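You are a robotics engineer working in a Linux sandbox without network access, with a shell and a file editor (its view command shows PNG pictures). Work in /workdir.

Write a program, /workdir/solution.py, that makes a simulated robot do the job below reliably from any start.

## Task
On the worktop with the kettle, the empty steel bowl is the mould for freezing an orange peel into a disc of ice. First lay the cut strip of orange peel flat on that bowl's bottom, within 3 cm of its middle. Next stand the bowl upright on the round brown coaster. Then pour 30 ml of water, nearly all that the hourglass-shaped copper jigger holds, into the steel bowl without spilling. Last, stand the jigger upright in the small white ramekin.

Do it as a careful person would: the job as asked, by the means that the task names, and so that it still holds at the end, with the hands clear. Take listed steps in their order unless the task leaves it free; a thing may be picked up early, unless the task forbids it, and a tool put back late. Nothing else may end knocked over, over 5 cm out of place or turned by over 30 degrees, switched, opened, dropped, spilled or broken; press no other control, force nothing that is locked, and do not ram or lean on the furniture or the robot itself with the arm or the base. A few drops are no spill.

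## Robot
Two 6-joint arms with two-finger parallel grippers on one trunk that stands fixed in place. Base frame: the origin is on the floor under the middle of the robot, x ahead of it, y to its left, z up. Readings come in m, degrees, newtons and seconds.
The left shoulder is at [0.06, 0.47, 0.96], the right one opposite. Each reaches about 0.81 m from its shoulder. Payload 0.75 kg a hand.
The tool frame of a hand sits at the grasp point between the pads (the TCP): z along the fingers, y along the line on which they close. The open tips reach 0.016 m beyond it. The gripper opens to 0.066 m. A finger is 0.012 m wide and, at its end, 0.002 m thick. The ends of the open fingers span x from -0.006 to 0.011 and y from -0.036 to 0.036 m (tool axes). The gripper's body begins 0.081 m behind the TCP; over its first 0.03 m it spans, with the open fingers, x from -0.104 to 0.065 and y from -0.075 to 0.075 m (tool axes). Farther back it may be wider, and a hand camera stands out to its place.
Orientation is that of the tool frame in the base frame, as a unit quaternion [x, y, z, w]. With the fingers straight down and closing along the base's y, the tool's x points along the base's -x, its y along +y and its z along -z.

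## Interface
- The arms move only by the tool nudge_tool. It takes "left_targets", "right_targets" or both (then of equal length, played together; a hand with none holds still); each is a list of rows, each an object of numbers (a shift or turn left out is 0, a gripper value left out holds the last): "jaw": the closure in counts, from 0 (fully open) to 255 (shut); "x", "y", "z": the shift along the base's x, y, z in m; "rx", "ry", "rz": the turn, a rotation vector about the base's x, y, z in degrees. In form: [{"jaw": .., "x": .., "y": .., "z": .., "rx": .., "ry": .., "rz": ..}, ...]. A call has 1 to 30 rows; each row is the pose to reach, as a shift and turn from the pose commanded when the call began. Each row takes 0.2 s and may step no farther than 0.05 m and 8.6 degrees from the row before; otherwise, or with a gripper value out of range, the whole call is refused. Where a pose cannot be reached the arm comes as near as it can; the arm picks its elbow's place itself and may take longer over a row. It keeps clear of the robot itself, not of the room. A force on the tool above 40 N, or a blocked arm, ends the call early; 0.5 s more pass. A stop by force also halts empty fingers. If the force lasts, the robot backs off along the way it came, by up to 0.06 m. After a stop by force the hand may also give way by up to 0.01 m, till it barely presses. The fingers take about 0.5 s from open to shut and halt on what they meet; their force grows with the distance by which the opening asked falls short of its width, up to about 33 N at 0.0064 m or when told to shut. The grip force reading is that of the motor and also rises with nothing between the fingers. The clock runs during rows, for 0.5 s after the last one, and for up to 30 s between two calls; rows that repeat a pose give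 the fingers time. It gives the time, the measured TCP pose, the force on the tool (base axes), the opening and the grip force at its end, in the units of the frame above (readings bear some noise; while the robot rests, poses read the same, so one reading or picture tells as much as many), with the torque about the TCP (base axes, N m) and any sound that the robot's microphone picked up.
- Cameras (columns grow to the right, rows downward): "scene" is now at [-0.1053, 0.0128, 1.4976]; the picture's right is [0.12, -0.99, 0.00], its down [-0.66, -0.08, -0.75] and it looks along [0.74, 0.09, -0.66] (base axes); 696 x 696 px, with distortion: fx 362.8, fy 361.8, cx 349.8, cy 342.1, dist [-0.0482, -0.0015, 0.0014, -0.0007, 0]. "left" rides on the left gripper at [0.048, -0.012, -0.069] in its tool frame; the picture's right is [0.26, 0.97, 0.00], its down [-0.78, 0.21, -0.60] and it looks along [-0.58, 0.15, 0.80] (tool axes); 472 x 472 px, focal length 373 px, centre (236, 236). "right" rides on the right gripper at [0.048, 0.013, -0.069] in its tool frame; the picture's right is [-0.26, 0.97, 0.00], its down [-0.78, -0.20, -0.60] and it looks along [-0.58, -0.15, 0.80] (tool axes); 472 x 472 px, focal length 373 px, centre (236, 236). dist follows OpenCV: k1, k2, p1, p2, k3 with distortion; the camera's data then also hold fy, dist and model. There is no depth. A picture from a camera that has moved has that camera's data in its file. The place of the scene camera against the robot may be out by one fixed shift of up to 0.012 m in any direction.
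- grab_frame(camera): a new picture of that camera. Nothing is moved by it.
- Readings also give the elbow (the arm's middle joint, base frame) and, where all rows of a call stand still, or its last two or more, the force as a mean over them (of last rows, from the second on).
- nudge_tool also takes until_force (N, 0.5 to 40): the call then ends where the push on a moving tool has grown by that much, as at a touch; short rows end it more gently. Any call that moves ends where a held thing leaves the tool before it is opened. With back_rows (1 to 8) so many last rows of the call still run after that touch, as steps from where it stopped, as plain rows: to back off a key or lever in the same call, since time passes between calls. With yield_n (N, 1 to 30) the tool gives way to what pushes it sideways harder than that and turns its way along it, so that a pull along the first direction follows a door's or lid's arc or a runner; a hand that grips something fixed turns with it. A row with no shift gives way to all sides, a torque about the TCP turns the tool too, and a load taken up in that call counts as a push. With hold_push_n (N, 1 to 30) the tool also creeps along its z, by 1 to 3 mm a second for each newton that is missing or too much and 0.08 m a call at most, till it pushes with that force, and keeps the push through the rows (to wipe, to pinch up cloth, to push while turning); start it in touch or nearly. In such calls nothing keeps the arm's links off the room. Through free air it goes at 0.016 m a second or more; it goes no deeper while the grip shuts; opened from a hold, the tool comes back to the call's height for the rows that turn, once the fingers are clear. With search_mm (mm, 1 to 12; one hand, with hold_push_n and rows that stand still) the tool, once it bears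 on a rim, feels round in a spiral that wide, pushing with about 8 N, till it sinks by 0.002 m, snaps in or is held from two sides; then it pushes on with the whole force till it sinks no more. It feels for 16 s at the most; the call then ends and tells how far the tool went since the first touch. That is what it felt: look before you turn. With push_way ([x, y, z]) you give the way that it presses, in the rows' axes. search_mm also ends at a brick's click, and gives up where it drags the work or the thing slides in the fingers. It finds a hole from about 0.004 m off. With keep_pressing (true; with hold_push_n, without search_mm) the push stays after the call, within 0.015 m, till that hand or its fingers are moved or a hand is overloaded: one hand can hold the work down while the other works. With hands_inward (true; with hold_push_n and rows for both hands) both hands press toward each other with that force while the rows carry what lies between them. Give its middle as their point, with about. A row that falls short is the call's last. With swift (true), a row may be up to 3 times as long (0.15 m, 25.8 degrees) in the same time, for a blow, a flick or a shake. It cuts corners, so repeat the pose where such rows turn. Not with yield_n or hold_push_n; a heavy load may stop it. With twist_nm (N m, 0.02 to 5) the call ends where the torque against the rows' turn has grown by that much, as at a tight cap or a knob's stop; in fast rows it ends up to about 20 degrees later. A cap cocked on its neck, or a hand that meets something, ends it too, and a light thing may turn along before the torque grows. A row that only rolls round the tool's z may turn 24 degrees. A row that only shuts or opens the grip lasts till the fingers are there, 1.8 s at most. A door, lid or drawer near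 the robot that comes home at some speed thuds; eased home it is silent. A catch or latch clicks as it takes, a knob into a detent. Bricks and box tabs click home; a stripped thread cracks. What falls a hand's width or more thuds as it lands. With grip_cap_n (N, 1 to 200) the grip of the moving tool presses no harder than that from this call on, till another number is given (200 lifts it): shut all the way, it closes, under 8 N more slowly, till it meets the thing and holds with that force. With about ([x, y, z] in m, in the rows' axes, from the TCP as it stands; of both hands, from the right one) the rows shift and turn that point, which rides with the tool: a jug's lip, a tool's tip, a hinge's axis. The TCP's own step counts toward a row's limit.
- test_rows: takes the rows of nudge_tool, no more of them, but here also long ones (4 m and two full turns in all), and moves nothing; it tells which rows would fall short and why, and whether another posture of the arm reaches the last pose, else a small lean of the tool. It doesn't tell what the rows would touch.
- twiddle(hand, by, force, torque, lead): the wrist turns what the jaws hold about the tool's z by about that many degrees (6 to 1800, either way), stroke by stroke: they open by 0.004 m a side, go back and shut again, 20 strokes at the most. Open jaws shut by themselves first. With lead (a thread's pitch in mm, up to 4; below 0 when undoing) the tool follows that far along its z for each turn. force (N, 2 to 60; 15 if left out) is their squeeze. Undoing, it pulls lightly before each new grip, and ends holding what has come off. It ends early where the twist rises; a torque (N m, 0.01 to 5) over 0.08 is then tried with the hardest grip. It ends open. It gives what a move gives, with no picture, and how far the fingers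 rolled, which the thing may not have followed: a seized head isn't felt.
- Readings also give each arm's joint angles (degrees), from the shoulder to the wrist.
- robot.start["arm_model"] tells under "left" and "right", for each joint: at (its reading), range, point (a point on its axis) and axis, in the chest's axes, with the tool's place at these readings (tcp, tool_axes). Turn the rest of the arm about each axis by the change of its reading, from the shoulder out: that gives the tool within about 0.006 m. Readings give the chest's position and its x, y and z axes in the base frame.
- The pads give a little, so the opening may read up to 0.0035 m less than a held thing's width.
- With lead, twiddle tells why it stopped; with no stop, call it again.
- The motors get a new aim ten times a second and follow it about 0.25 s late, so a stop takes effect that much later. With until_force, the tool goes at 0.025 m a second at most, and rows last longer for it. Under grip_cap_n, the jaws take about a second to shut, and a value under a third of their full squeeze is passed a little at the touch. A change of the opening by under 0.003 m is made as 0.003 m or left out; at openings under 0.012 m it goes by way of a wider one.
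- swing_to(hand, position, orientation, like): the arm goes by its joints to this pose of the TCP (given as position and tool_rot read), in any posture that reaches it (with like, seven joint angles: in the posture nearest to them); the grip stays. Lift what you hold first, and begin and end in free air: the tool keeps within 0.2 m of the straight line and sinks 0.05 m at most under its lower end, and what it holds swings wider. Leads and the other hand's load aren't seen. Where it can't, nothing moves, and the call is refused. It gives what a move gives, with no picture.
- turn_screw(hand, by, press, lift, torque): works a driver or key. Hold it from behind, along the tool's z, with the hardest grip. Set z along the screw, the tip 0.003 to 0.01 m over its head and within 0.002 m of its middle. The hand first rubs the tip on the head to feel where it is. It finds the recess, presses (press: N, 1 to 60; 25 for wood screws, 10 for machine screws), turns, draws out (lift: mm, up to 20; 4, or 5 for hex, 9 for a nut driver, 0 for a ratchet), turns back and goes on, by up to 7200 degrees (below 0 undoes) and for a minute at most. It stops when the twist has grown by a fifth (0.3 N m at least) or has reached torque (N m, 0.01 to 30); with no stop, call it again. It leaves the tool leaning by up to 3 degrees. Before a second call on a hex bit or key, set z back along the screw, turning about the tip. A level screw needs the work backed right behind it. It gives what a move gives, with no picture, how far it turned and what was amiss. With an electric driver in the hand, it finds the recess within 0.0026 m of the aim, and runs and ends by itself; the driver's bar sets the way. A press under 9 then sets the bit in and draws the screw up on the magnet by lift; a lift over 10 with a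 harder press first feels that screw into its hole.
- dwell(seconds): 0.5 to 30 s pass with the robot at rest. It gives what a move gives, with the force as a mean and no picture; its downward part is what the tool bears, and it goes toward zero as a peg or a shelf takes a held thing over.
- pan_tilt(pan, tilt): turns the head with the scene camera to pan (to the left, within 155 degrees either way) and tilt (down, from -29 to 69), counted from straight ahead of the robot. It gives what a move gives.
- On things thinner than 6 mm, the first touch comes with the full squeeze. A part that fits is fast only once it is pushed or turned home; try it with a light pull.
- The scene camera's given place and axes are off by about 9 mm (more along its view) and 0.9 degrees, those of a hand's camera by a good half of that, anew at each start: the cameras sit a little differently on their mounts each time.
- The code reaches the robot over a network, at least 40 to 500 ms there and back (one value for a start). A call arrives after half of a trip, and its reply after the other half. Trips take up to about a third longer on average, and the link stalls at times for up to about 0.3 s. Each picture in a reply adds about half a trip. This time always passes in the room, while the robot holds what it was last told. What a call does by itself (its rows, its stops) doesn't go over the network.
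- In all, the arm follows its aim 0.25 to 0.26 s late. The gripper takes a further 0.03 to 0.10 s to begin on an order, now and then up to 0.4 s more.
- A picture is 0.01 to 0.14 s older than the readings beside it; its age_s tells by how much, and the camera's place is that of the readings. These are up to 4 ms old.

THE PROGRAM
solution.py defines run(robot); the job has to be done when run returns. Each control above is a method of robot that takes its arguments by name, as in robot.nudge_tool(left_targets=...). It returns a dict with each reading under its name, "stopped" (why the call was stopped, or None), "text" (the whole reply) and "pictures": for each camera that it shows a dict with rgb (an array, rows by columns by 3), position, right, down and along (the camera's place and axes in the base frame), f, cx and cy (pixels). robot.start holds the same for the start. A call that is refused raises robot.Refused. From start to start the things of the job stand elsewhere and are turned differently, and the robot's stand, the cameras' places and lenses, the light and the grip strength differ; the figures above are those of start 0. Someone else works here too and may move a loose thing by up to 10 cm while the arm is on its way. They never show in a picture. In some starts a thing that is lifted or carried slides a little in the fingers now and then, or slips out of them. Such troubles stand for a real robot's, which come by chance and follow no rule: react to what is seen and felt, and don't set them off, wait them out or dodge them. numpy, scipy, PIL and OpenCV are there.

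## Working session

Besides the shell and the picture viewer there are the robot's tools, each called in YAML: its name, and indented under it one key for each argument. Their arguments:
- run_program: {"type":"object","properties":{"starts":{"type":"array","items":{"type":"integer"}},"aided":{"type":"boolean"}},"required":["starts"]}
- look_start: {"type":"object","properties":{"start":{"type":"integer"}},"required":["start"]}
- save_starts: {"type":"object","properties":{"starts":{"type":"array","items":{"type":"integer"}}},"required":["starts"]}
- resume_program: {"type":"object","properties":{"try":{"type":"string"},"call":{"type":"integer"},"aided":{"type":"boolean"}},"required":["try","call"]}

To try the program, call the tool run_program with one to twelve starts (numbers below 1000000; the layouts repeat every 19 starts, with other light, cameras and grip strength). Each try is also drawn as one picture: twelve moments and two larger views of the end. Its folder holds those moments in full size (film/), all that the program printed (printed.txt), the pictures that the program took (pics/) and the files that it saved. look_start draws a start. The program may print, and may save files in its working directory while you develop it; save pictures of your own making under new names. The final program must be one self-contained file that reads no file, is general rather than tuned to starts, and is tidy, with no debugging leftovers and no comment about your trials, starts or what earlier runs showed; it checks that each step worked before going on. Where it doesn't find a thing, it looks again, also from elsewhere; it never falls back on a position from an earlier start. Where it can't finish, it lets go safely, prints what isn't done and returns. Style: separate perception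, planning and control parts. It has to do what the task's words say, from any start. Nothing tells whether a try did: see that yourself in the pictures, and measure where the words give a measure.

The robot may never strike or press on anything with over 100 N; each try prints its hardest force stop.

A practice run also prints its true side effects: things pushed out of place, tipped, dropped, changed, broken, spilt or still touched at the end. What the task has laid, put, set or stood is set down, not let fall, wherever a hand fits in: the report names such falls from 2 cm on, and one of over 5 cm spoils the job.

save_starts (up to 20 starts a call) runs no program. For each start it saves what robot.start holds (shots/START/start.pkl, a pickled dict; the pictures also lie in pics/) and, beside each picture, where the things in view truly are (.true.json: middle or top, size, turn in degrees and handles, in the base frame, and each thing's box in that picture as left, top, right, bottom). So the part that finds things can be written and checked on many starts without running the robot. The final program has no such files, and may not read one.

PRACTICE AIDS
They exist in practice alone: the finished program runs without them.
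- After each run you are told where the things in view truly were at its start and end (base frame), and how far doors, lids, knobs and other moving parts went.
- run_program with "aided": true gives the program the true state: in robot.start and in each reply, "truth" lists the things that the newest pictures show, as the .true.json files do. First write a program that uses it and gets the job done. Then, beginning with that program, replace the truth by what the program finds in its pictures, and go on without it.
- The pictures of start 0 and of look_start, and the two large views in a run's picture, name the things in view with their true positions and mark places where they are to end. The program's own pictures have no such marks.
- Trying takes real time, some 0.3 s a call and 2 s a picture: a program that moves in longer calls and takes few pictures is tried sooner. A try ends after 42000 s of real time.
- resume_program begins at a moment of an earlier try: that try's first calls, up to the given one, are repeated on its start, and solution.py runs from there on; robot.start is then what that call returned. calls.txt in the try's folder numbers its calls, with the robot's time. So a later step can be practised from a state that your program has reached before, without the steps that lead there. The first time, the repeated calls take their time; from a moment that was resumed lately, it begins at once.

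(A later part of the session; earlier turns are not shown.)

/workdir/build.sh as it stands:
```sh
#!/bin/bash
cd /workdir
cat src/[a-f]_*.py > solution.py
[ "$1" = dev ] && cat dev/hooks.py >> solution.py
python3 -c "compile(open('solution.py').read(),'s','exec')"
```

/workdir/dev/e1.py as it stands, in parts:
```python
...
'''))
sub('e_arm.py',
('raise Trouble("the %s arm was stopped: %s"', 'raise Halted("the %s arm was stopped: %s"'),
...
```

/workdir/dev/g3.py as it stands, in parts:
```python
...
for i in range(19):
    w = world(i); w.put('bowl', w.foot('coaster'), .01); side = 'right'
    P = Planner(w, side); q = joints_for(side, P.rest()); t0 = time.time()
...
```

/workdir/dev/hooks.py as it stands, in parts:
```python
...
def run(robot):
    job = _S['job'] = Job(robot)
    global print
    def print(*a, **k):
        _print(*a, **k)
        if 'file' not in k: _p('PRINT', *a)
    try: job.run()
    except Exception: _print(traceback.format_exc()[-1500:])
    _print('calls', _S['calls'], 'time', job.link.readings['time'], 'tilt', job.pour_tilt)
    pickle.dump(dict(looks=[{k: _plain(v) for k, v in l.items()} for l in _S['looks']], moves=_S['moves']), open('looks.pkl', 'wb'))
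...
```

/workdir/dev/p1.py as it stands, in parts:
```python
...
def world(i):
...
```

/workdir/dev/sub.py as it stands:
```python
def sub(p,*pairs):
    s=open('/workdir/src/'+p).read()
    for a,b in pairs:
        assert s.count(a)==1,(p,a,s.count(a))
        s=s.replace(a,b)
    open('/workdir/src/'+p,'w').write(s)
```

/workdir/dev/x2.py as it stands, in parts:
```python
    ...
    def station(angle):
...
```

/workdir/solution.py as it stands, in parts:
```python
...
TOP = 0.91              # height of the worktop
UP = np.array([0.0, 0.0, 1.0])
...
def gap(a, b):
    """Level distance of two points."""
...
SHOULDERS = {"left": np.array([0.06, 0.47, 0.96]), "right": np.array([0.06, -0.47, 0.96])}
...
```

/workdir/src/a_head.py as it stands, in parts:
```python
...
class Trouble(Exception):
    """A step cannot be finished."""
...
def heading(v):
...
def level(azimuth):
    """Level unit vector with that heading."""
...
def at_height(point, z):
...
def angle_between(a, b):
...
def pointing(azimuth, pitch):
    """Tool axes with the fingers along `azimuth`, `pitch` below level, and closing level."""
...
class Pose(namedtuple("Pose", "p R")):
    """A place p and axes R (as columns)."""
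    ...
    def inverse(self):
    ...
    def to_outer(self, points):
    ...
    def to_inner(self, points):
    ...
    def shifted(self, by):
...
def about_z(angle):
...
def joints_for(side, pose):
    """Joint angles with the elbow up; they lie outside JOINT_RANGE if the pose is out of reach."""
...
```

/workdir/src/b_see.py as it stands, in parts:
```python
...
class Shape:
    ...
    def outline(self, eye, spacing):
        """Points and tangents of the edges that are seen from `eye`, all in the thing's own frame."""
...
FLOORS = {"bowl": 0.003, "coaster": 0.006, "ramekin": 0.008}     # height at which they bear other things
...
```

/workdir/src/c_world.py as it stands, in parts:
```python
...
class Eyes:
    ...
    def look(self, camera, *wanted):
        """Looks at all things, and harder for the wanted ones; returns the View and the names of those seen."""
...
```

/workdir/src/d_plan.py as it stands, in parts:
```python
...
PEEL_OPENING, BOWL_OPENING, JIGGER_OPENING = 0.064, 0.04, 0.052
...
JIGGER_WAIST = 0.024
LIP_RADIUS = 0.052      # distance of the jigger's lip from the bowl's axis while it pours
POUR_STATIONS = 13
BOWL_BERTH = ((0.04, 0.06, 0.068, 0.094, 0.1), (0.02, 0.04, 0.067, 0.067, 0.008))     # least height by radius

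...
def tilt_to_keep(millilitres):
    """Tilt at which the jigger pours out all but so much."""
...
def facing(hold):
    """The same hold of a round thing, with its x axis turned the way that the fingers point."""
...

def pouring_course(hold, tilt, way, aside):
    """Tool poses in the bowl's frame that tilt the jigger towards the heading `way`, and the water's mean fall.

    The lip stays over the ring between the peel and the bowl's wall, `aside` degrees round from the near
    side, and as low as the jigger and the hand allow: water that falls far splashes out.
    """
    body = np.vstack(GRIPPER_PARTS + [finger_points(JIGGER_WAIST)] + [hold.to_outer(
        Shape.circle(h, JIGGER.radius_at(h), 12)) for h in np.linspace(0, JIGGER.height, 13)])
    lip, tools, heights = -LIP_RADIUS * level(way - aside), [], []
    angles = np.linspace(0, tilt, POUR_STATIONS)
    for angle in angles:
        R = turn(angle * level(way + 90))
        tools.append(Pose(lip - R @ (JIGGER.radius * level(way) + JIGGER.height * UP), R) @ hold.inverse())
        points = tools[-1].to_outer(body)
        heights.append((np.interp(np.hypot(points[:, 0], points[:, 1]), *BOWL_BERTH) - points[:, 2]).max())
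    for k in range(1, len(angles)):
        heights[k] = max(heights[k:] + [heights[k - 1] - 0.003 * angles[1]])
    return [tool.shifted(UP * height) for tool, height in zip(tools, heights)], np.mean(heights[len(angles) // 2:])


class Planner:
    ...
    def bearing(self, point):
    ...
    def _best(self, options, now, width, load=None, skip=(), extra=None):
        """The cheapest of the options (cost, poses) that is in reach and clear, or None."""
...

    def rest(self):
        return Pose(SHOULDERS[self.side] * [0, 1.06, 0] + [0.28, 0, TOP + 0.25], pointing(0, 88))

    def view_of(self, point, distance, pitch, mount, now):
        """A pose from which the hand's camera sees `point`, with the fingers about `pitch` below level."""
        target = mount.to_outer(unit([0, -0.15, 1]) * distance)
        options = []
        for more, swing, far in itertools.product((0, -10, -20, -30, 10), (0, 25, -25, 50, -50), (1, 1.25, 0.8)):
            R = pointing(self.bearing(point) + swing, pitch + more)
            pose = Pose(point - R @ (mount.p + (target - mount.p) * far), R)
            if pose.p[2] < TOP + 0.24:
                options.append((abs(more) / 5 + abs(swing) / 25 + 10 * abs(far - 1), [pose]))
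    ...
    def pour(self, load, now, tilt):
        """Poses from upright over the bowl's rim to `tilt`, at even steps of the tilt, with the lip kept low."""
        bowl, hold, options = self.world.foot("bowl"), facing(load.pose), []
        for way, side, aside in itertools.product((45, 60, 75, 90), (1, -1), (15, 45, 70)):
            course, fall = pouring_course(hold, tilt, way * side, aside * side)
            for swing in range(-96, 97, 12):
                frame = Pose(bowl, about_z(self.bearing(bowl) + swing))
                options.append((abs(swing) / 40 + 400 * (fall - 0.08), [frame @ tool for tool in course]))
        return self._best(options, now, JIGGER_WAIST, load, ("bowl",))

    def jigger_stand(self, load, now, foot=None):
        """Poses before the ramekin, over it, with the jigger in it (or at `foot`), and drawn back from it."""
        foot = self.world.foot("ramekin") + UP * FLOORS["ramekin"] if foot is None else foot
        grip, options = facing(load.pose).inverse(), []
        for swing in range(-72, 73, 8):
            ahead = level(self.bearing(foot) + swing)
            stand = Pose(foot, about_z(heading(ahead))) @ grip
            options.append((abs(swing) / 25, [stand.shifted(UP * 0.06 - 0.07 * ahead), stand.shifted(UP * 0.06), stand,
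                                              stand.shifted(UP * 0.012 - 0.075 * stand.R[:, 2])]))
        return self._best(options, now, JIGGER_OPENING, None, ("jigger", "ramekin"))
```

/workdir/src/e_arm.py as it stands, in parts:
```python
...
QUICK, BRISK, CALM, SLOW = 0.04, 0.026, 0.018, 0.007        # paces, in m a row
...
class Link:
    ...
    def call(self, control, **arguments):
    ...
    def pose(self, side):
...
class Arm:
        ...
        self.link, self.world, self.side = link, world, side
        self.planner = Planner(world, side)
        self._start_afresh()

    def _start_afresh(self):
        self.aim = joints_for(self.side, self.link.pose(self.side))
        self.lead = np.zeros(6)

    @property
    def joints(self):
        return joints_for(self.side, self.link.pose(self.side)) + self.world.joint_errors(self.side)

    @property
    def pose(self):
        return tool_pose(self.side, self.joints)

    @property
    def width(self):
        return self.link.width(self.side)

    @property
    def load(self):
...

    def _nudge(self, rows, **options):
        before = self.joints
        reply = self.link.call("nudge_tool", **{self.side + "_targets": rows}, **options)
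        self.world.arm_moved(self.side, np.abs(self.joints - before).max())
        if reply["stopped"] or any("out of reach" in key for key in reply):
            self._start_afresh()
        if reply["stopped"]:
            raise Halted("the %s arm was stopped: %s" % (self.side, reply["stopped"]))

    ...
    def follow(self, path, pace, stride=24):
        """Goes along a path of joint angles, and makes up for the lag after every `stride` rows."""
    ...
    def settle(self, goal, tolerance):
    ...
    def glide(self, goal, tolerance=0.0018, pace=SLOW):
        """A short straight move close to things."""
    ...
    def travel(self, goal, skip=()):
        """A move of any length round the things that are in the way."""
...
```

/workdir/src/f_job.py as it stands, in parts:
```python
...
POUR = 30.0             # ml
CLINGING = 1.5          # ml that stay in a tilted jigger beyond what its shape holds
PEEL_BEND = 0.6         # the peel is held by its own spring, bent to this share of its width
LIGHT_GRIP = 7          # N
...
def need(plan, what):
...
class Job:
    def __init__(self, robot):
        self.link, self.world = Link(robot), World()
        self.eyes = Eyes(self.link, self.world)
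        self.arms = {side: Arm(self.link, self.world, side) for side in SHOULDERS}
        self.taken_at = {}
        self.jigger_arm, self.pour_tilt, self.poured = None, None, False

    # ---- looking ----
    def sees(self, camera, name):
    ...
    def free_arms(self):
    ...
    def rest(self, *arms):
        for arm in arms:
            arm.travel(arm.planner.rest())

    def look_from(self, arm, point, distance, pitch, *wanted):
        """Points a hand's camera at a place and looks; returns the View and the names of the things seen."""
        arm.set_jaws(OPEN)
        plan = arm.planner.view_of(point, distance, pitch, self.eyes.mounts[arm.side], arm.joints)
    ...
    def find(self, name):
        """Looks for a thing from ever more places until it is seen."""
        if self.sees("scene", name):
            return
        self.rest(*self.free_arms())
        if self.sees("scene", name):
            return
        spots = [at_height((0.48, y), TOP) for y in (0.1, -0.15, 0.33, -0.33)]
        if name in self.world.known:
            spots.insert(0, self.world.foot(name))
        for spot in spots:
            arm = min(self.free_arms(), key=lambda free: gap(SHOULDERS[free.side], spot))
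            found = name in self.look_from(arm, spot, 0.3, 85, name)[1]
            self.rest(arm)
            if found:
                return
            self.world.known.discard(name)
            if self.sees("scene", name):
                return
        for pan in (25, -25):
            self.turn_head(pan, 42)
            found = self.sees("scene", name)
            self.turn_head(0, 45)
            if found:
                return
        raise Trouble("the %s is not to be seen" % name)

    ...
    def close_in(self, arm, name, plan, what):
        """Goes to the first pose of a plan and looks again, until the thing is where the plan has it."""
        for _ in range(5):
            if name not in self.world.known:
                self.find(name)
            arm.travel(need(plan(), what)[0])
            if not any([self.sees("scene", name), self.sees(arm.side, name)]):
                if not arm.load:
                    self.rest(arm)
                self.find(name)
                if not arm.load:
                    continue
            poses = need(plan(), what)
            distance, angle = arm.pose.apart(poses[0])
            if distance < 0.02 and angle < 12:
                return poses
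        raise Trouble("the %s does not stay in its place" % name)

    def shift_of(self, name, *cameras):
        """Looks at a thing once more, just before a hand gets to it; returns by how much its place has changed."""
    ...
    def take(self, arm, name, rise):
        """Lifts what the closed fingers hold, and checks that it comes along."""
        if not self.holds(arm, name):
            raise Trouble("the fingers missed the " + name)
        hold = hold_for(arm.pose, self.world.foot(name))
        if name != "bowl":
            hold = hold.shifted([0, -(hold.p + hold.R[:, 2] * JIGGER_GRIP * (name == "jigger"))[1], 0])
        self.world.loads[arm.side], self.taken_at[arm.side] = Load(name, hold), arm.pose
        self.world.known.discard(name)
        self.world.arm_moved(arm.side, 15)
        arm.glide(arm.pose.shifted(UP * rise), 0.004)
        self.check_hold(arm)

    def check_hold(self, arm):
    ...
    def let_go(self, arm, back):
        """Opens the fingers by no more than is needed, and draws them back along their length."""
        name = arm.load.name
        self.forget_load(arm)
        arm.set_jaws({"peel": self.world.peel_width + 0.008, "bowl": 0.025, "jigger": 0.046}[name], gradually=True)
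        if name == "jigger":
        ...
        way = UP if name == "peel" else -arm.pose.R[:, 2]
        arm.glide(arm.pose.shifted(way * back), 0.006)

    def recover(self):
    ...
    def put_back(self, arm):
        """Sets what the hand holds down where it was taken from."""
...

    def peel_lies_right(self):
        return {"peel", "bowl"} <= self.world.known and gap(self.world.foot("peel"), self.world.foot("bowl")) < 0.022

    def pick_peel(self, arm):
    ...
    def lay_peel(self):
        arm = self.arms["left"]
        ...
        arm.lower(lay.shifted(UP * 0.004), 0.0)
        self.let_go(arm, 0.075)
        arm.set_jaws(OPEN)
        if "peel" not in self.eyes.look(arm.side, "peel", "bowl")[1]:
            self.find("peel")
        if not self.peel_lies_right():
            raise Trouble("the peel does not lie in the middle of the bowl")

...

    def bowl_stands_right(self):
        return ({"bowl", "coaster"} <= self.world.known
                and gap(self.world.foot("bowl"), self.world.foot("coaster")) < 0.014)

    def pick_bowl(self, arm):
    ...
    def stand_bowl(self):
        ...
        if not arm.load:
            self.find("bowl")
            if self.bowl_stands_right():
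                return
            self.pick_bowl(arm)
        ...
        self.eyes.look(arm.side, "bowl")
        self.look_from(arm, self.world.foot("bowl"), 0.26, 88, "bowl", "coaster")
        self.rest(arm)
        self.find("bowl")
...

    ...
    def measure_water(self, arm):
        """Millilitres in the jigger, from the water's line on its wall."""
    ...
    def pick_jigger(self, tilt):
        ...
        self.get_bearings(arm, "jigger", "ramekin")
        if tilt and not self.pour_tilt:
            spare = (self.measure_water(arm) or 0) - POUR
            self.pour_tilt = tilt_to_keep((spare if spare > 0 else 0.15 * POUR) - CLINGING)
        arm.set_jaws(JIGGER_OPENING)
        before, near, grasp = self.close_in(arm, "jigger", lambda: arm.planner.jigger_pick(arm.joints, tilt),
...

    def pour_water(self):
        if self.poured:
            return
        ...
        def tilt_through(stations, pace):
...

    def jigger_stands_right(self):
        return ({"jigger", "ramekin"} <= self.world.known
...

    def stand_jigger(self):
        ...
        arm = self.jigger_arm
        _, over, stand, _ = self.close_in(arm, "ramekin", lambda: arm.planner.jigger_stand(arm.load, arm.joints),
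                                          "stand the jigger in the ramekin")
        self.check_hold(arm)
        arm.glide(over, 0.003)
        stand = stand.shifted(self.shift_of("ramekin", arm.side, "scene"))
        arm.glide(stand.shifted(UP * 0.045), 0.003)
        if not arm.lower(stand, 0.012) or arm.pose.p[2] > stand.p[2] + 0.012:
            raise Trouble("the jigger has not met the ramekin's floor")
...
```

```bash
cd /workdir/dev; cat > e2.py <<'EOF'
from sub import sub
sub('d_plan.py',
('''LIP_RADIUS = 0.052      # distance of the jigger's lip from the bowl's axis while it pours
''', '''LIP_RADIUS = 0.052      # distance of the jigger's lip from the bowl's axis while it pours
LIP_ASIDE = 70          # angle between the stream and the way from the lip to the bowl's axis
'''),
('''def pouring_course(hold, tilt, way, aside):
    """Tool poses in the bowl's frame that tilt the jigger towards the heading `way`, and the water's mean fall.

    The lip stays over the ring between the peel and the bowl's wall, `aside` degrees round from the near
    side, and as low as the jigger and the hand allow: water that falls far splashes out.
    """
''', '''def pouring_course(hold, tilt, way):
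    """Tool poses in the bowl's frame that tilt the jigger towards the heading `way`, and the lip's mean place.

    The stream runs along the ring between the peel and the bowl's wall, and the lip stays as low as the
    jigger and the hand allow: water that falls far or meets the peel splashes out.
    """
'''),
('-LIP_RADIUS * level(way - aside), [], []', '-LIP_RADIUS * level(way - np.sign(way) * LIP_ASIDE), [], []'),
('''    return [tool.shifted(UP * height) for tool, height in zip(tools, heights)], np.mean(heights[len(angles) // 2:])
''', '''    course = [tool.shifted(UP * height) for tool, height in zip(tools, heights)]
    return course, at_height(lip, np.mean(heights[len(angles) // 2:]))
'''),
('''        for way, side, aside in itertools.product((45, 60, 75, 90), (1, -1), (15, 45, 70)):
            course, fall = pouring_course(hold, tilt, way * side, aside * side)
            for swing in range(-96, 97, 12):
                frame = Pose(bowl, about_z(self.bearing(bowl) + swing))
                options.append((abs(swing) / 40 + 400 * (fall - 0.08), [frame @ tool for tool in course]))
        return self._best(options, now, JIGGER_WAIST, load, ("bowl",))
''', '''        for way in (45, 60, 75, 90, -45, -60, -75, -90):
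            course, lip = pouring_course(hold, tilt, way)
            for swing in range(-96, 97, 12):
                frame = Pose(bowl, about_z(self.bearing(bowl) + swing))
                spare = min(self._off_peel(frame.to_outer(lip + throw * level(way))) for throw in (0, 0.015, 0.03))
                options.append((abs(swing) / 40 + 400 * (lip[2] - 0.08) + 300 * max(0, 0.025 - spare),
                                [frame @ tool for tool in course]))
        return self._best(options, now, JIGGER_WAIST, load, ("bowl",))

    def _off_peel(self, point):
        """Level distance of a point from the peel's outline."""
        if "peel" not in self.world.known:
            return 1.0
        inner = Pose(self.world.foot("peel"), about_z(self.world.peel_axis)).to_inner(point)[:2]
        return np.linalg.norm(np.maximum(0, np.abs(inner) - np.array([0.7, 0.5]) * self.world.peel_width))
'''),
('''    def jigger_stand(self, load, now, foot=None):
        """Poses before the ramekin, over it, with the jigger in it (or at `foot`), and drawn back from it."""
        foot = self.world.foot("ramekin") + UP * FLOORS["ramekin"] if foot is None else foot
''', '''    def jigger_stand(self, load, now):
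        """Poses over the ramekin, with the jigger in it, and drawn back from it."""
        foot = self.world.foot("ramekin") + UP * FLOORS["ramekin"]
'''),
('''            ahead = level(self.bearing(foot) + swing)
            stand = Pose(foot, about_z(heading(ahead))) @ grip
            options.append((abs(swing) / 25, [stand.shifted(UP * 0.06 - 0.07 * ahead), stand.shifted(UP * 0.06), stand,
                                              stand.shifted(UP * 0.012 - 0.075 * stand.R[:, 2])]))
''', '''            stand = Pose(foot, about_z(self.bearing(foot) + swing)) @ grip
            options.append((abs(swing) / 25,
                            [stand.shifted(UP * 0.065), stand, stand.shifted(UP * 0.012 - 0.075 * stand.R[:, 2])]))
'''),
('''    def rest(self):
        return Pose(SHOULDERS[self.side] * [0, 1.06, 0] + [0.28, 0, TOP + 0.25], pointing(0, 88))
''', '''    def rest(self):
        return Pose(SHOULDERS[self.side] * [0, 1.06, 0] + [0.28, 0, TOP + 0.25], pointing(0, 88))

    def aside(self, load, now):
        """A pose that keeps a load upright and the arm out of the scene camera's view of the things."""
        options = []
        for x, out, z, yaw in itertools.product((0.34, 0.42), (0.95, 0.8), (0.06, 0.14), range(0, 360, 20)):
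            foot = np.array([x, out * SHOULDERS[self.side][1], TOP + z])
            options.append((10 * (x + z - out), [Pose(foot, about_z(yaw)) @ load.pose.inverse()]))
        return self._best(options, now, JIGGER_OPENING, load)
'''))

sub('f_job.py',
('CLINGING = 1.5 ', 'CLINGING = 3.0 '),
('''        self.jigger_arm, self.pour_tilt, self.poured = None, None, False
''', '''        self.jigger_arm, self.water, self.poured = None, None, False
'''),
('''        for arm in arms:
            arm.travel(arm.planner.rest())
''', '''        for arm in arms:
            if arm.load:
                arm.travel(need(arm.planner.aside(arm.load, arm.joints), "hold the %s aside" % arm.load.name)[0])
            else:
                arm.travel(arm.planner.rest())
'''),
('''        self.rest(*self.free_arms())
        if self.sees("scene", name):
            return
        spots''', '''        self.rest(*self.arms.values())
        if self.sees("scene", name):
            return
        spots'''),
('''            if not any([self.sees("scene", name), self.sees(arm.side, name)]):
                if not arm.load:
                    self.rest(arm)
                self.find(name)
                if not arm.load:
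                    continue
''', '''            if not any([self.sees("scene", name), self.sees(arm.side, name)]):
                before = self.world.foot(name)
                self.find(name)
                if gap(before, self.world.foot(name)) > 0.01:
                    continue
                arm.travel(need(plan(), what)[0])
'''),
('''        arm.glide(arm.pose.shifted(UP * rise), 0.004)
        self.check_hold(arm)
''', '''        lifted = arm.pose.shifted(UP * rise)
        try:
            arm.glide(lifted, 0.004)
        except Halted:      # the robot takes a peel that bends for a lost one
            self.check_hold(arm)
            arm.glide(lifted, 0.004)
        self.check_hold(arm)
'''),
('''        self.look_from(arm, self.world.foot("bowl"), 0.26, 88, "bowl", "coaster")
''', '''        self.look_from(arm, self.world.foot("bowl"), 0.26, 88, "bowl", "peel")
'''),
('''        self.find("bowl")
        self.eyes.look("scene", "bowl", "coaster")
''', '''        self.find("bowl")
'''),
('''        if tilt and not self.pour_tilt:
            spare = (self.measure_water(arm) or 0) - POUR
            self.pour_tilt = tilt_to_keep((spare if spare > 0 else 0.15 * POUR) - CLINGING)
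''', '''        if tilt and not self.water:
            self.water = self.measure_water(arm) or USUAL_FILL
'''),
('''PEEL_BEND = 0.6 ''', '''USUAL_FILL = 35.0       # ml that are taken to be in the jigger if the water's line does not show
PEEL_BEND = 0.6 '''),
('''        _, over, stand, _ = self.close_in(arm, "ramekin", lambda: arm.planner.jigger_stand(arm.load, arm.joints),
                                          "stand the jigger in the ramekin")
        self.check_hold(arm)
        arm.glide(over, 0.003)
        stand = stand.shifted(self.shift_of("ramekin", arm.side, "scene"))
        arm.glide(stand.shifted(UP * 0.045), 0.003)
''', '''        over, stand, _ = self.close_in(arm, "ramekin", lambda: arm.planner.jigger_stand(arm.load, arm.joints),
                                       "stand the jigger in the ramekin")
        self.check_hold(arm)
        arm.settle(over, 0.008)
        arm.glide(stand.shifted(UP * 0.017), 0.003, CALM)
'''),
('''        self.let_go(arm, 0.075)
        if "jigger" not in self.eyes.look(arm.side, "jigger", "ramekin")[1]:
            self.find("jigger")
        self.rest(arm)
        self.eyes.look("scene", "jigger", "ramekin")
        if not''', '''        self.let_go(arm, 0.075)
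        seen = self.sees(arm.side, "jigger")
        arm.travel(arm.pose.shifted(UP * 0.09))
        if not (self.sees("scene", "jigger") or seen):
            self.find("jigger")
        if not'''),
('''        arm.glide(arm.pose.shifted(way * back), 0.006)
''', '''        arm.glide(arm.pose.shifted(way * back), 0.008, 0.6 * CALM)
'''))
s = open('/workdir/src/f_job.py').read()
a, b = s.index('    def pour_water(self):'), s.index('    def jigger_stands_right(self):')
s = s[:a] + '''    def tilt_through(self, arm, stations, pace, stride):
        """Carries the jigger through these poses of its own, however it sits in the fingers by now."""
        tools = [station @ facing(arm.load.pose).inverse() for station in stations]
        arm.follow(np.array([arm.joints] + [joints_for(arm.side, tool) for tool in tools]), pace, stride)
        self.check_hold(arm)
        return tools[-1]

    def pour_water(self):
        if self.poured:
            return
        if not (self.jigger_arm and self.jigger_arm.load):
            if "peel" in self.world.known and not self.peel_lies_right(0.026):
                self.lay_peel()
            self.stand_bowl()
            self.pick_jigger(tilt_to_keep(0.1 * POUR))
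        arm, tilt = self.jigger_arm, tilt_to_keep(max(self.water - POUR - CLINGING, 0.1))
        poses = self.close_in(arm, "bowl", lambda: arm.planner.pour(arm.load, arm.joints, tilt), "pour")
        if not self.bowl_stands_right(0.022):
            self.put_back(arm)
            raise Trouble("the bowl no longer stands on the coaster")
        course = [pose @ facing(arm.load.pose) for pose in poses]
        dry = 1 + int(np.clip(tilt_to_keep(self.water) - 8, 0, 32) / tilt * (len(course) - 1))
        arm.settle(self.tilt_through(arm, course[:dry], CALM, 6), 0.004)
        try:
            shift = self.shift_of("bowl", arm.side, "scene")
        except Trouble:
            self.tilt_through(arm, course[:1], CALM, 6)
            raise
        course = [station.shifted(shift) for station in course]
        self.tilt_through(arm, course[dry:], QUICK, 24)     # a slow stream would creep along the jigger's wall
        for _ in range(3):
            if arm.load_tilt > tilt - 2:
                break
            self.tilt_through(arm, course[-1:], SLOW, 24)
        self.link.call("dwell", seconds=1.2)
        self.poured = arm.load_tilt > tilt - 4
        self.tilt_through(arm, [station.shifted(UP * 0.04) for station in course[-3:3:-1]]
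                          + [course[0].shifted(UP * 0.025)], BRISK, 6)
        if not self.poured:
            raise Trouble("the jigger was not tilted far enough")

''' + s[b:]
open('/workdir/src/f_job.py', 'w').write(s)
sub('f_job.py',
('''    def peel_lies_right(self):
        return {"peel", "bowl"} <= self.world.known and gap(self.world.foot("peel"), self.world.foot("bowl")) < 0.022
''', '''    def peel_lies_right(self, within=0.022):
        return {"peel", "bowl"} <= self.world.known and gap(self.world.foot("peel"), self.world.foot("bowl")) < within
'''),
('''    def bowl_stands_right(self):
        return ({"bowl", "coaster"} <= self.world.known
                and gap(self.world.foot("bowl"), self.world.foot("coaster")) < 0.014)
''', '''    def bowl_stands_right(self, within=0.014):
        return ({"bowl", "coaster"} <= self.world.known
                and gap(self.world.foot("bowl"), self.world.foot("coaster")) < within)
'''))
sub('e_arm.py',
('''    def _nudge(self, rows, **options):
''', '''    @property
    def load_tilt(self):
        return angle_between((self.pose @ self.load.pose).R[:, 2], UP)

    def _nudge(self, rows, **options):
'''))
EOF
python3 e2.py; sed -i "s/'tilt', job.pour_tilt/'water', job.water/" hooks.py; sed -i "s/w.put('bowl', w.foot('coaster'), .01); side/w.put('bowl', w.foot('coaster'), .01); w.put('peel', w.foot('coaster'), .01); w.peel_width = .044; side/" g3.py; time python3 g3.py; python3 p1.py
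```

```text
[29.7, 35.0, 40.7, 49.7] [(40, 36.0), (60, 20.1), (66, 13.4), (70, 8.6), (73.5, 4.8), (76, 2.5), (79.5, 0.3)] 73.31697474131731
0 right 0.6s cost 17.4 pitch 32 phi -60 psi 70 [162. 124. 104.  87.] [52. 30. 68. -3. 24.  3.] [41. 50. 41. 56. 72. 15.] room 11 step 8
1 right 0.6s cost 19.9 pitch 26 phi 75 psi -70 [159. 121. 101.  87.] [50. 49. 39.  5. 29. -6.] [ 58.  57.  34. -63.  46. -13.] room 4 step 7
2 right 0.8s cost 10.5 pitch 32 phi -45 psi 70 [159. 121. 105.  78.] [ 34.  12.  96.  61.  37. -78.] [ 32.  44.  46.  42. 108.  -6.] room 15 step 12
3 right 0.8s cost 14.0 pitch 32 phi 45 psi -70 [159. 121. 105.  78.] [ 41.  32.  65.  47.  40. -59.] [ 56.  45.  44. -40.  68. -38.] room 16 step 10
4 right 0.3s cost 13.0 pitch 38 phi -45 psi 70 [159. 121. 106.  78.] [49. 12. 93.  2. 23. -2.] [37. 40. 55. 46. 92. 10.] room 10 step 7
5 right 0.3s cost 12.4 pitch 38 phi -45 psi 70 [159. 121. 106.  78.] [ 50.  -1. 111.  40.  26. -50.] [43. 27. 76. 42. 97. -7.] room 13 step 8
6 right 0.7s cost 15.6 pitch 32 phi -45 psi 70 [159. 121. 105.  78.] [ 58.  34.  61. -46.  41.  57.] [43. 49. 37. 39. 71. 40.] room 9 step 10
7 right 0.3s cost 11.6 pitch 38 phi -45 psi 70 [159. 121. 106.  78.] [ 42.  12.  94.  33.  28. -42.] [ 35.  44.  46.  44. 105.   4.] room 15 step 8
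8 right 0.8s cost 14.3 pitch 32 phi -45 psi 70 [159. 121. 105.  78.] [ 54.  22.  82. -38.  24.  45.] [40. 41. 51. 44. 77. 23.] room 11 step 14
9 right 0.7s cost 16.0 pitch 32 phi 60 psi -70 [162. 124. 104.  87.] [ 45.  32.  66.  33.  30. -39.] [ 57.  42.  56. -55.  55. -18.] room 17 step 10
10 right 0.6s cost 14.7 pitch 32 phi -45 psi 70 [159. 121. 105.  78.] [ 63.  31.  67. -48.  40.  60.] [48. 44. 46. 40. 68. 37.] room 18 step 10
11 right 0.8s cost 14.2 pitch 38 phi 75 psi -70 [159. 121. 103.  87.] [ 50.  32.  62. -19.  36.  24.] [ 59.  50.  46. -71.  73.   3.] room 16 step 5
12 right 0.4s cost 13.8 pitch 38 phi 45 psi -70 [159. 121. 106.  78.] [ 50.  23.  77.  26.  32. -33.] [ 65.  47.  42. -46.  85. -25.] room 14 step 10
13 right 0.3s cost 11.9 pitch 38 phi -45 psi 70 [159. 121. 106.  78.] [ 45.   9.  98.  35.  27. -44.] [ 38.  40.  54.  44. 102.   1.] room 14 step 8
14 right 0.7s cost 10.9 pitch 38 phi -45 psi 70 [159. 121. 106.  78.] [ 43.   7. 100.  35.  27. -45.] [ 36.  38.  57.  43. 101.  -1.] room 14 step 8
15 right 0.8s cost 14.5 pitch 32 phi -45 psi 70 [159. 121. 105.  78.] [ 53.  23.  81. -37.  24.  44.] [39. 42. 49. 44. 77. 24.] room 11 step 14
16 right 0.3s cost 11.2 pitch 38 phi -45 psi 70 [159. 121. 106.  78.] [ 52.   4. 104.  37.  27. -47.] [ 45.  34.  65.  43. 100.  -3.] room 14 step 8
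17 right 0.9s cost 14.3 pitch 32 phi -45 psi 70 [159. 121. 105.  78.] [ 41.   9. 101.  52.  22. -61.] [34. 36. 60. 43. 95. -1.] room 9 step 13
18 right 0.8s cost 13.9 pitch 38 phi -45 psi 70 [159. 121. 106.  78.] [ 58.  21.  80. -26.  31.  34.] [43. 43. 48. 46. 84. 23.] room 18 step 11
[29.7, 35.0, 40.7, 49.7] [(40, 36.0), (60, 20.1), (66, 13.4), (70, 8.6), (73.5, 4.8), (76, 2.5), (79.5, 0.3)] 73.31697474131731
0 pp 6/1/1.16 [  0  98 -69] pl 3/2/1.04 [  0  89 -70] bp 2/1/1.01 [  0  65 -90] bs 1/1/0.99 [  0  87 -91] jp 22/1/1.16 [ 69  28 -90] po 14/3/1.07 [73 57 -2] js 2/3/1.07 [-38  31  49] 1.0s
1 pp 5/1/1.16 [  0  82 -64] pl 3/3/1.04 [  0  95 -64] bp 2/1/1.01 [  0  68 -90] bs 1/1/0.99 [  0  82 -90] jp 29/1/1.16 [-118   25  132] po 16/3/1.07 [63 46 13] js 3/3/1.07 [-76  34  92] 0.9s
2 pp 20/1/1.16 [30 89 92] pl 6/2/1.07 [ 11  71 158] bp 6/1/1.01 [ 0 74 90] bs 2/1/0.99 [ 1 77 84] jp 22/1/1.16 [  74   47 -106] po 10/3/1.10 [ 42 109  -6] js 1/3/1.07 [ 70  36 -90] 1.2s
3 pp 6/1/1.16 [  0  82 -74] pl 3/3/1.04 [  0  97 -69] bp 2/1/1.01 [  0  69 -90] bs 1/1/0.99 [  1  86 -95] jp 26/1/1.16 [ 75  29 -92] po 11/3/1.07 [-40  68 -38] js 5/3/1.07 [-68  35  87] 1.2s
4 pp 6/1/1.16 [  0  82 -74] pl 2/3/1.04 [  0  84 -80] bp 4/1/1.01 [  0  63 -90] bs 3/1/0.99 [ -3  92 -60] jp 23/1/1.16 [-61  38  85] po 10/3/1.07 [47 66 25] js 2/3/1.07 [-44  29  56] 0.9s
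5 pp 6/1/1.16 [  0  82 -74] pl 2/3/1.04 [  0  89 -66] bp 2/1/1.01 [  0  65 -90] bs 1/1/0.99 [ -1  81 -84] jp 19/1/1.16 [-69  28  89] po 10/3/1.07 [-42  97   7] js 2/3/1.07 [-42  30  54] 0.7s
6 pp 8/1/1.16 [  0  90 -65] pl 2/3/1.04 [  0  83 -63] bp 3/1/1.01 [  0  63 -90] bs 2/1/0.99 [  0  93 -94] jp 22/1/1.16 [-81  29  99] po 12/3/1.07 [39 71 40] js 1/3/1.07 [-57  36  72] 1.0s
7 pp 12/2/1.22 [  0  86 -77] pl 2/3/1.04 [  0  82 -78] bp 3/1/1.01 [  0  62 -90] bs 2/1/0.99 [  0  92 -88] jp 20/1/1.16 [ 72  25 -90] po 11/3/1.07 [ 44 105   4] js 2/3/1.07 [ 47  28 -61] 1.0s
8 pp 6/1/1.16 [  0  82 -74] pl 3/3/1.04 [  0  91 -78] bp 5/1/1.01 [  0  66 -90] bs 4/1/0.99 [  0  90 -93] jp 22/1/1.16 [-85  29 105] po 11/3/1.07 [44 76 23] js 3/3/1.07 [-64  55  93] 1.1s
9 pp 6/1/1.16 [  0  79 -69] pl 3/3/1.04 [  0 100 -71] bp 5/1/1.01 [  0  69 -90] bs 3/4/0.99 [ -1  85 -79] jp 24/1/1.16 [  84   29 -103] po 13/3/1.07 [-55  55 -18] js 4/3/1.07 [-68  35  87] 1.1s
10 pp 6/1/1.16 [  0  86 -60] pl 3/3/1.04 [  0  98 -62] bp 2/1/1.01 [  0  69 -90] bs 1/1/0.99 [  0  82 -91] jp 21/1/1.16 [-83  29 102] po 11/3/1.07 [40 68 37] js 2/3/1.07 [-50  27  60] 0.9s
11 pp 6/1/1.16 [  0  85 -69] pl 3/3/1.04 [  0  98 -69] bp 3/1/1.01 [  0  69 -90] bs 1/1/0.99 [  0  93 -94] jp 26/1/1.16 [-51  22  63] po 12/3/1.07 [-71  73   3] js 2/3/1.07 [-53  38  72] 1.2s
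12 pp 6/1/1.16 [  0  85 -69] pl 2/3/1.04 [  0  89 -69] bp 2/1/1.01 [  0  65 -90] bs 1/1/0.99 [  0  80 -86] jp 21/1/1.16 [-102   22  117] po 12/3/1.07 [44 76 23] js 2/3/1.07 [-58  25  69] 0.8s
13 pp 6/1/1.16 [  0  85 -69] pl 2/3/1.04 [  0  87 -74] bp 2/1/1.01 [  0  64 -90] bs 1/1/0.99 [  0  86 -90] jp 18/1/1.16 [-54  21  66] po 10/3/1.07 [-44 102  -1] js 2/3/1.07 [-22  26  27] 0.7s
14 pp 6/1/1.16 [  0  91 -73] pl 2/3/1.04 [  0  84 -69] bp 3/1/1.01 [  0  63 -90] bs 2/1/0.99 [  0  88 -90] jp 23/1/1.16 [ 60  55 -95] po 10/3/1.19 [-48  51 -32] js 2/3/1.07 [ 37  32 -48] 0.9s
15 pp 6/1/1.16 [  0  90 -65] pl 2/3/1.04 [  0  94 -68] bp 3/1/1.01 [  0  67 -90] bs 1/1/0.99 [  0  94 -87] jp 24/1/1.16 [-86  29 106] po 11/3/1.07 [44 77 24] js 1/3/1.07 [-53  26  64] 1.1s
16 pp 5/1/1.16 [  0  82 -74] pl 2/3/1.04 [  0  82 -68] bp 2/1/1.01 [  0  63 -90] bs 1/1/0.99 [ -1  79 -84] jp 20/1/1.16 [ 75  31 -99] po 11/3/1.07 [-50  62 -19] js 2/3/1.07 [ 42  30 -53] 0.7s
17 pp 6/1/1.16 [  0  86 -77] pl 3/3/1.04 [  0  80 -77] bp 3/1/1.01 [  0  63 -90] bs 2/1/0.99 [ -1  93 -85] jp 23/1/1.16 [-90  30 111] po 11/3/1.07 [46 57 24] js 1/3/1.07 [-70  36  90] 1.2s
18 pp 5/1/1.16 [  0  85 -69] pl 2/3/1.04 [  0  80 -74] bp 2/1/1.01 [  0  62 -90] bs 2/1/0.99 [  0  83 -94] jp 22/1/1.16 [-70  29  91] po 11/3/1.07 [46 84 23] js 1/3/1.07 [-42  30  53] 1.0s
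real	0m13.213s
user	0m13.295s
sys	0m0.060s
```

```bash
cd /workdir; ./build.sh dev; python3 -m pyflakes solution.py 2>/dev/null | head; grep -n "pour_tilt" solution.py
```

```text
(no output)
```

run_program:
  starts: [101,115,116]
  aided: true

```text
start 101: the program ran to its end; ended at 204 s after 165 calls; force stops 0; side effects: none; picture: runs/026_start101/film.png
truly, at the start (base frame, m): orange peel middle [0.43, 0.13, 0.914]; steel cube bowl middle [0.436, 0.286, 0.938], turned -103.0 degrees; coaster middle [0.542, 0.069, 0.913], turned 68.0 degrees; tall copper jigger middle [0.467, -0.111, 0.971], turned 77.0 degrees; ramekin middle [0.603, -0.097, 0.933], turned 126.0 degrees; kettle switch middle [0.599, -0.453, 0.948], turned to 0.0 degrees (shut 0.0, open 14.0); kettle lid middle [0.673, -0.371, 1.125], turned to -0.0 degrees (shut 0.0, open 82.0); kettle middle [0.682, -0.398, 1.024], turned -70.0 degrees
truly, at the end (base frame, m): orange peel middle [0.527, 0.08, 0.924]; steel cube bowl middle [0.538, 0.068, 0.944], turned -118.0 degrees; tall copper jigger middle [0.605, -0.098, 0.979], turned 68.0 degrees; ramekin middle [0.603, -0.097, 0.933], turned 127.0 degrees; kettle lid middle [0.673, -0.371, 1.125], turned to -0.0 degrees (shut 0.0, open 82.0); orange middle [0.761, 0.003, 0.953]; orange middle [0.806, -0.061, 0.953]; kettle middle [0.682, -0.398, 1.024], turned -70.0 degrees; white fruit bowl middle [0.807, -0.015, 0.934], turned -90.0 degrees; kettle base middle [0.671, -0.368, 0.921], turned -70.0 degrees; orange middle [0.854, 0.001, 0.953]; top sink run drawer middle [0.574, 0.155, 0.787], slid to 0.0 (shut 0.0, open 0.475); tumbler middle [0.834, -0.035, 1.446], turned 30.0 degrees
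truly, parts that move: kettle switch turns from 0 (shut) to 14 (open) degrees: 0 at the start, 0 to 0 on the way, 0 at the end; kettle lid turns from 0 (shut) to 82 (open) degrees: -0 at the start, -0 to -0 on the way, -0 at the end; top sink run drawer slides from 0 (shut) to 475 (open) mm: 0 at the start, 0 to 0 on the way, 0 at the end; second sink run drawer slides from 0 (shut) to 475 (open) mm: 0 at the start, 0 to 0 on the way, 0 at the end
water 37.56307269894552
Done.
calls 165 time 204.1 water 37.56307269894552

start 115: the program ran to its end; ended at 76 s after 69 calls; force stops 0; side effects: none; picture: runs/026_start115/film.png
truly, at the start (base frame, m): orange peel middle [0.38, 0.18, 0.914]; steel cube bowl middle [0.559, 0.365, 0.938], turned 94.0 degrees; coaster middle [0.539, 0.169, 0.913], turned 123.0 degrees; tall copper jigger middle [0.314, -0.042, 0.971], turned 5.0 degrees; ramekin middle [0.549, -0.044, 0.933], turned 137.0 degrees; kettle switch middle [0.549, -0.403, 0.948], turned to 0.0 degrees (shut 0.0, open 14.0); kettle lid middle [0.623, -0.321, 1.125], turned to -0.0 degrees (shut 0.0, open 82.0); kettle middle [0.632, -0.348, 1.024], turned -70.0 degrees; kettle base middle [0.621, -0.318, 0.921], turned -70.0 degrees
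truly, at the end (base frame, m): orange peel middle [0.551, 0.407, 0.918]; steel cube bowl middle [0.56, 0.364, 0.938], turned 95.0 degrees; coaster middle [0.539, 0.169, 0.913], turned 123.0 degrees; tall copper jigger middle [0.314, -0.042, 0.971], turned 5.0 degrees; ramekin middle [0.549, -0.044, 0.933], turned 137.0 degrees; kettle switch middle [0.549, -0.403, 0.948], turned to 0.0 degrees (shut 0.0, open 14.0); kettle lid middle [0.623, -0.321, 1.125], turned to -0.0 degrees (shut 0.0, open 82.0); kettle middle [0.632, -0.348, 1.024], turned -70.0 degrees
truly, parts that move: kettle switch turns from 0 (shut) to 14 (open) degrees: 0 at the start, 0 to 0 on the way, 0 at the end; kettle lid turns from 0 (shut) to 82 (open) degrees: -0 at the start, -0 to -0 on the way, -0 at the end; top sink run drawer slides from 0 (shut) to 475 (open) mm: 0 at the start, 0 to 0 on the way, 0 at the end; second sink run drawer slides from 0 (shut) to 475 (open) mm: 0 at the start, 0 to 0 on the way, 0 at the end
Trouble: the peel does not lie in the middle of the bowl
Trouble: the left arm cannot reach that far
Trouble: the left arm cannot reach that far
Trouble: the left arm cannot reach that far
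Trouble: the left arm cannot reach that far
Trouble: the left arm cannot reach that far
Not done: lay the peel in the bowl, stand the bowl on the coaster, pour the water, stand the jigger in the ramekin (the left arm cannot reach that far).
calls 69 time 75.7 water None

start 116: the program ran to its end; ended at 210 s after 171 calls; force stops 0; side effects: none; picture: runs/026_start116/film.png
truly, at the start (base frame, m): orange peel middle [0.38, 0.03, 0.914]; steel cube bowl middle [0.652, 0.183, 0.938], turned -80.0 degrees; coaster middle [0.46, -0.02, 0.913], turned -14.0 degrees; tall copper jigger middle [0.445, -0.137, 0.971], turned 174.0 degrees; ramekin middle [0.534, -0.245, 0.933], turned -154.0 degrees
truly, at the end (base frame, m): orange peel middle [0.459, -0.029, 0.924]; steel cube bowl middle [0.467, -0.019, 0.944], turned -120.0 degrees; tall copper jigger middle [0.533, -0.245, 0.979], turned 147.0 degrees; ramekin middle [0.534, -0.245, 0.933], turned -154.0 degrees; kettle lid middle [0.622, -0.471, 1.125], turned to -0.0 degrees (shut 0.0, open 82.0); kettle middle [0.632, -0.498, 1.024], turned -70.0 degrees; kettle base middle [0.621, -0.468, 0.921], turned -70.0 degrees; kettle switch middle [0.549, -0.553, 0.948], turned to 0.0 degrees (shut 0.0, open 14.0); orange middle [0.711, -0.097, 0.953]; orange middle [0.756, -0.162, 0.953]; white fruit bowl middle [0.757, -0.115, 0.934], turned -90.0 degrees; orange middle [0.804, -0.099, 0.953]; tall glass middle [0.778, -0.27, 1.475], turned -90.0 degrees; tall glass middle [0.773, -0.365, 1.475], turned -60.0 degrees
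truly, parts that move: kettle switch turns from 0 (shut) to 14 (open) degrees: 0 at the start, 0 to 0 on the way, 0 at the end; kettle lid turns from 0 (shut) to 82 (open) degrees: -0 at the start, -0 to -0 on the way, -0 at the end; top sink run drawer slides from 0 (shut) to 475 (open) mm: 0 at the start, 0 to 0 on the way, 0 at the end; second sink run drawer slides from 0 (shut) to 475 (open) mm: 0 at the start, 0 to 0 on the way, 0 at the end; tap lever turns from 0 (shut) to 40 (open) degrees: 0 at the start, 0 to 0 on the way, 0 at the end
water 37.79385009702281
Done.
calls 171 time 210.2 water 37.79385009702281
```

```bash
ls /workdir/runs | tail -4
```

```text
025_start12
026_start101
026_start115
026_start116
```

```bash
cd /workdir; cut -c1-260 runs/026_start115/dev.txt; ls -la --time-style=full-iso runs/026_start1*/film.png runs/026_start1*/dev.txt
```

```text
[0 0s] >> survey
[2 1s]    put jigger [ 0.344 -0.025  0.951] was None
[2 1s] look scene ('jigger',) j(23 18) | jW:0.57/0.95/1.00
[3 1s] look left ()  | d(3 7 -1)(2.3 -0.7 -1.1) je(-0.1 0.1 0.1 2.5 0.6 1.8) | 
[4 4s]    travel left [0.28  0.498 1.16 ] err (1 -0 -0) q [  8. -24.  94.  -1. 108.   8.]
[5 4s] look right ()  | d(-6 -1 -2)(-0.5 2.4 0.8) je(0.1 0.3 0.3 -0.5 1.8 -0.9) | 
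[6 6s]    travel right [ 0.28  -0.498  1.16 ] err (0 0 -1) q [ -7. -24.  94.   0. 108.  -7.]
[8 6s]    put peel [0.403 0.204 0.915] was None
[8 6s]    put bowl [0.579 0.39  0.969] was None
[8 6s]    put coaster [0.56  0.191 0.914] was None
[8 6s]    put jigger [ 0.346 -0.024  0.963] was None
[8 6s]    put ramekin [ 0.56  -0.025  0.956] was None
[8 6s] look scene ('peel', 'bowl', 'coaster', 'jigger', 'ramekin') p(22 23) b(23 27) c(22 23) j(21 18) r(22 19) | bW:0.65/0.97/1.00 cW:0.67/0.99/1.00 jW:0.58/0.95/1.00 rW:0.41/0.82/1.00
[8 6s] >> lay_peel
[9 11s]    jaws (0.066,) 0.0661 0.0
[10 13s]    travel left [0.302 0.327 1.134] err (-1 -1 3) q [-34. -32. 109.   5.  75.  -9.]
[11 13s] look left ('peel', 'bowl', 'coaster') b(9 11) c(9 9) | d(3 2 6)(0.2 -1.7 -0.6) je(0.1 -0.2 -0.4 2.9 -0.1 2.9) | b:0.55/0.88/0.86 c:0.67/0.99/1.00
[11 13s] >> pick_peel
[12 15s]    jaws (0.064,) 0.0661 0.0
[14 18s]    travel left [0.39  0.189 0.991] err (-1 -0 -2) q [-41.  15.  83.   0.  82. -62.]
[15 18s] look scene ('peel',) p(10 9) c(9 9) j(9 5) r(9 6) | j:0.59/0.95/1.00 r:0.41/0.79/1.00 c:0.46/0.98/0.31 b:-
[16 18s] look left ('peel',) p(8 9) c(8 10) | d(2 -0 -2)(0.1 -0.2 -0.0) je(0.2 0.1 -0.3 3.0 -0.3 2.9) | c:0.53/0.96/0.53 b:0.09/0.42/0.18
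[17 20s]    glide left [0.388 0.189 0.972] err (1 -1 1) 0.3
[18 20s] look left ('peel',) p(9 9) c(8 10) | d(0 -0 -0)(0.0 -0.0 -0.0) je(0.2 0.1 -0.3 3.1 -0.4 2.9) | c:0.53/0.96/0.49 b:-
[20 23s]    glide left [0.389 0.189 0.938] err (-1 -0 -0) 0.1
[27 28s]    lower True err (0 -1 1)
[28 32s]    jaws (np.float64(0.026467479507432314), 7) 0.0339 5.5
[30 34s] !!! time: 34.4 | left_position: [0.3791, 0.1846, 0.9463] | left_tool_rot: [-0.234, 0.972, -0.009, -0.025] | left_ft_force: [7.3, -6.6, 4.0] | left_wrist_torque: [0.29, 0.17, -0.08] | left_width: 0.0258 | left_gripper_force: 0.9 | left_joint angles: [4
[32 35s]    glide left [0.389 0.191 0.951] err (-0 0 -3) 0.7
[38 43s]    travel left [0.568 0.377 1.007] err (1 0 0) q [-10.  34.  50.  -0.  96. -63.]
[39 43s] look scene ('bowl',) b(9 11) c(8 9) j(9 5) r(9 5) | held tilt 0.3 true None err (6 14 9) | j:0.60/0.95/1.00 r:0.40/0.80/1.00 c:0.68/0.99/1.00 b:0.61/0.97/0.85
[40 43s] look left ('bowl',) b(5 11) | d(0 -1 -0)(0.2 -0.1 -0.3) je(-0.0 0.2 -0.3 3.2 -0.5 3.1) | held tilt 0.4 true None err (6 13 9) | b:0.28/1.00/0.15
[42 44s]    glide left [0.565 0.377 1.007] err (-1 -0 -0) 0.5
[46 49s]    glide left [0.565 0.377 0.943] err (-1 1 0) 0.2
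[47 49s] look scene ('bowl',) b(6 11) c(6 9) j(7 4) r(7 5) | held tilt 0.2 true None err (6 12 9) | j:0.59/0.95/1.00 r:0.41/0.80/1.00 c:0.68/0.99/1.00 b:0.51/0.99/0.49
[52 53s]    lower False err (-1 -0 1)
[52 53s] >> let_go
[52 53s]    put peel [0.564 0.376 0.918] was None
[53 55s]    jaws (np.float64(0.052112465845720525),) 0.0522 0.0
[55 58s]    glide left [0.567 0.377 1.005] err (1 1 -6) 0.7
[56 59s]    jaws (0.066,) 0.0655 0.0
[57 59s] look left ('peel', 'bowl') p(5 10) b(5 9) | d(0 -2 0)(0.1 -0.2 -0.4) je(-0.3 0.2 -0.3 3.2 -0.5 3.1) | b:0.41/0.92/0.29
[57 59s] PRINT Trouble: the peel does not lie in the middle of the bowl
[57 59s] >> recover
[58 61s]    jaws (0.0775,) 0.0655 0.0
[59 62s]    glide left [0.568 0.376 1.01 ] err (-0 0 2) 0.2
[59 62s] PRINT Trouble: the left arm cannot reach that far
[59 62s] >> recover
[60 63s]    jaws (0.0775,) 0.0655 0.1
[61 64s]    glide left [0.568 0.376 1.022] err (-0 -0 3) 0.5
[61 64s] PRINT Trouble: the left arm cannot reach that far
[61 64s] >> recover
[62 66s]    jaws (0.0775,) 0.0655 0.2
[63 67s]    glide left [0.568 0.376 1.035] err (-1 -0 3) 0.4
[63 67s] PRINT Trouble: the left arm cannot reach that far
[63 67s] >> recover
[64 68s]    jaws (0.0775,) 0.0655 0.0
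[65 69s]    glide left [0.567 0.376 1.048] err (-1 0 -1) 0.1
[65 69s] PRINT Trouble: the left arm cannot reach that far
[65 69s] >> recover
[66 71s]    jaws (0.0775,) 0.0655 0.1
[67 72s]    glide left [0.566 0.376 1.058] err (1 -0 -0) 0.1
[67 72s] PRINT Trouble: the left arm cannot reach that far
[67 72s] >> recover
[67 72s] >> recover
[69 76s]    travel left [0.28  0.498 1.16 ] err (-2 -3 3) q [  8. -24.  94.  -1. 109.   8.]
[69 76s]    travel right [ 0.28  -0.498  1.16 ] err (-2 -1 -1) q [ -8. -24.  95.   0. 107.  -8.]
[69 76s] PRINT Not done: lay the peel in the bowl, stand the bowl on the coaster, pour the water, stand the jigger in the ramekin (the left arm cannot reach that far).
-rw-r--r-- 1 agent agent   10160 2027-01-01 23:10:19.620958604 +0000 runs/026_start101/dev.txt
-rw-r--r-- 1 agent agent 1027395 1970-01-01 00:00:00.000000000 +0000 runs/026_start101/film.png
-rw-r--r-- 1 agent agent    4819 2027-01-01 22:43:31.996899846 +0000 runs/026_start115/dev.txt
-rw-r--r-- 1 agent agent 1008693 1970-01-01 00:00:00.000000000 +0000 runs/026_start115/film.png
-rw-r--r-- 1 agent agent   10433 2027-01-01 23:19:15.288978182 +0000 runs/026_start116/dev.txt
-rw-r--r-- 1 agent agent 1027993 1970-01-01 00:00:00.000000000 +0000 runs/026_start116/film.png
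```

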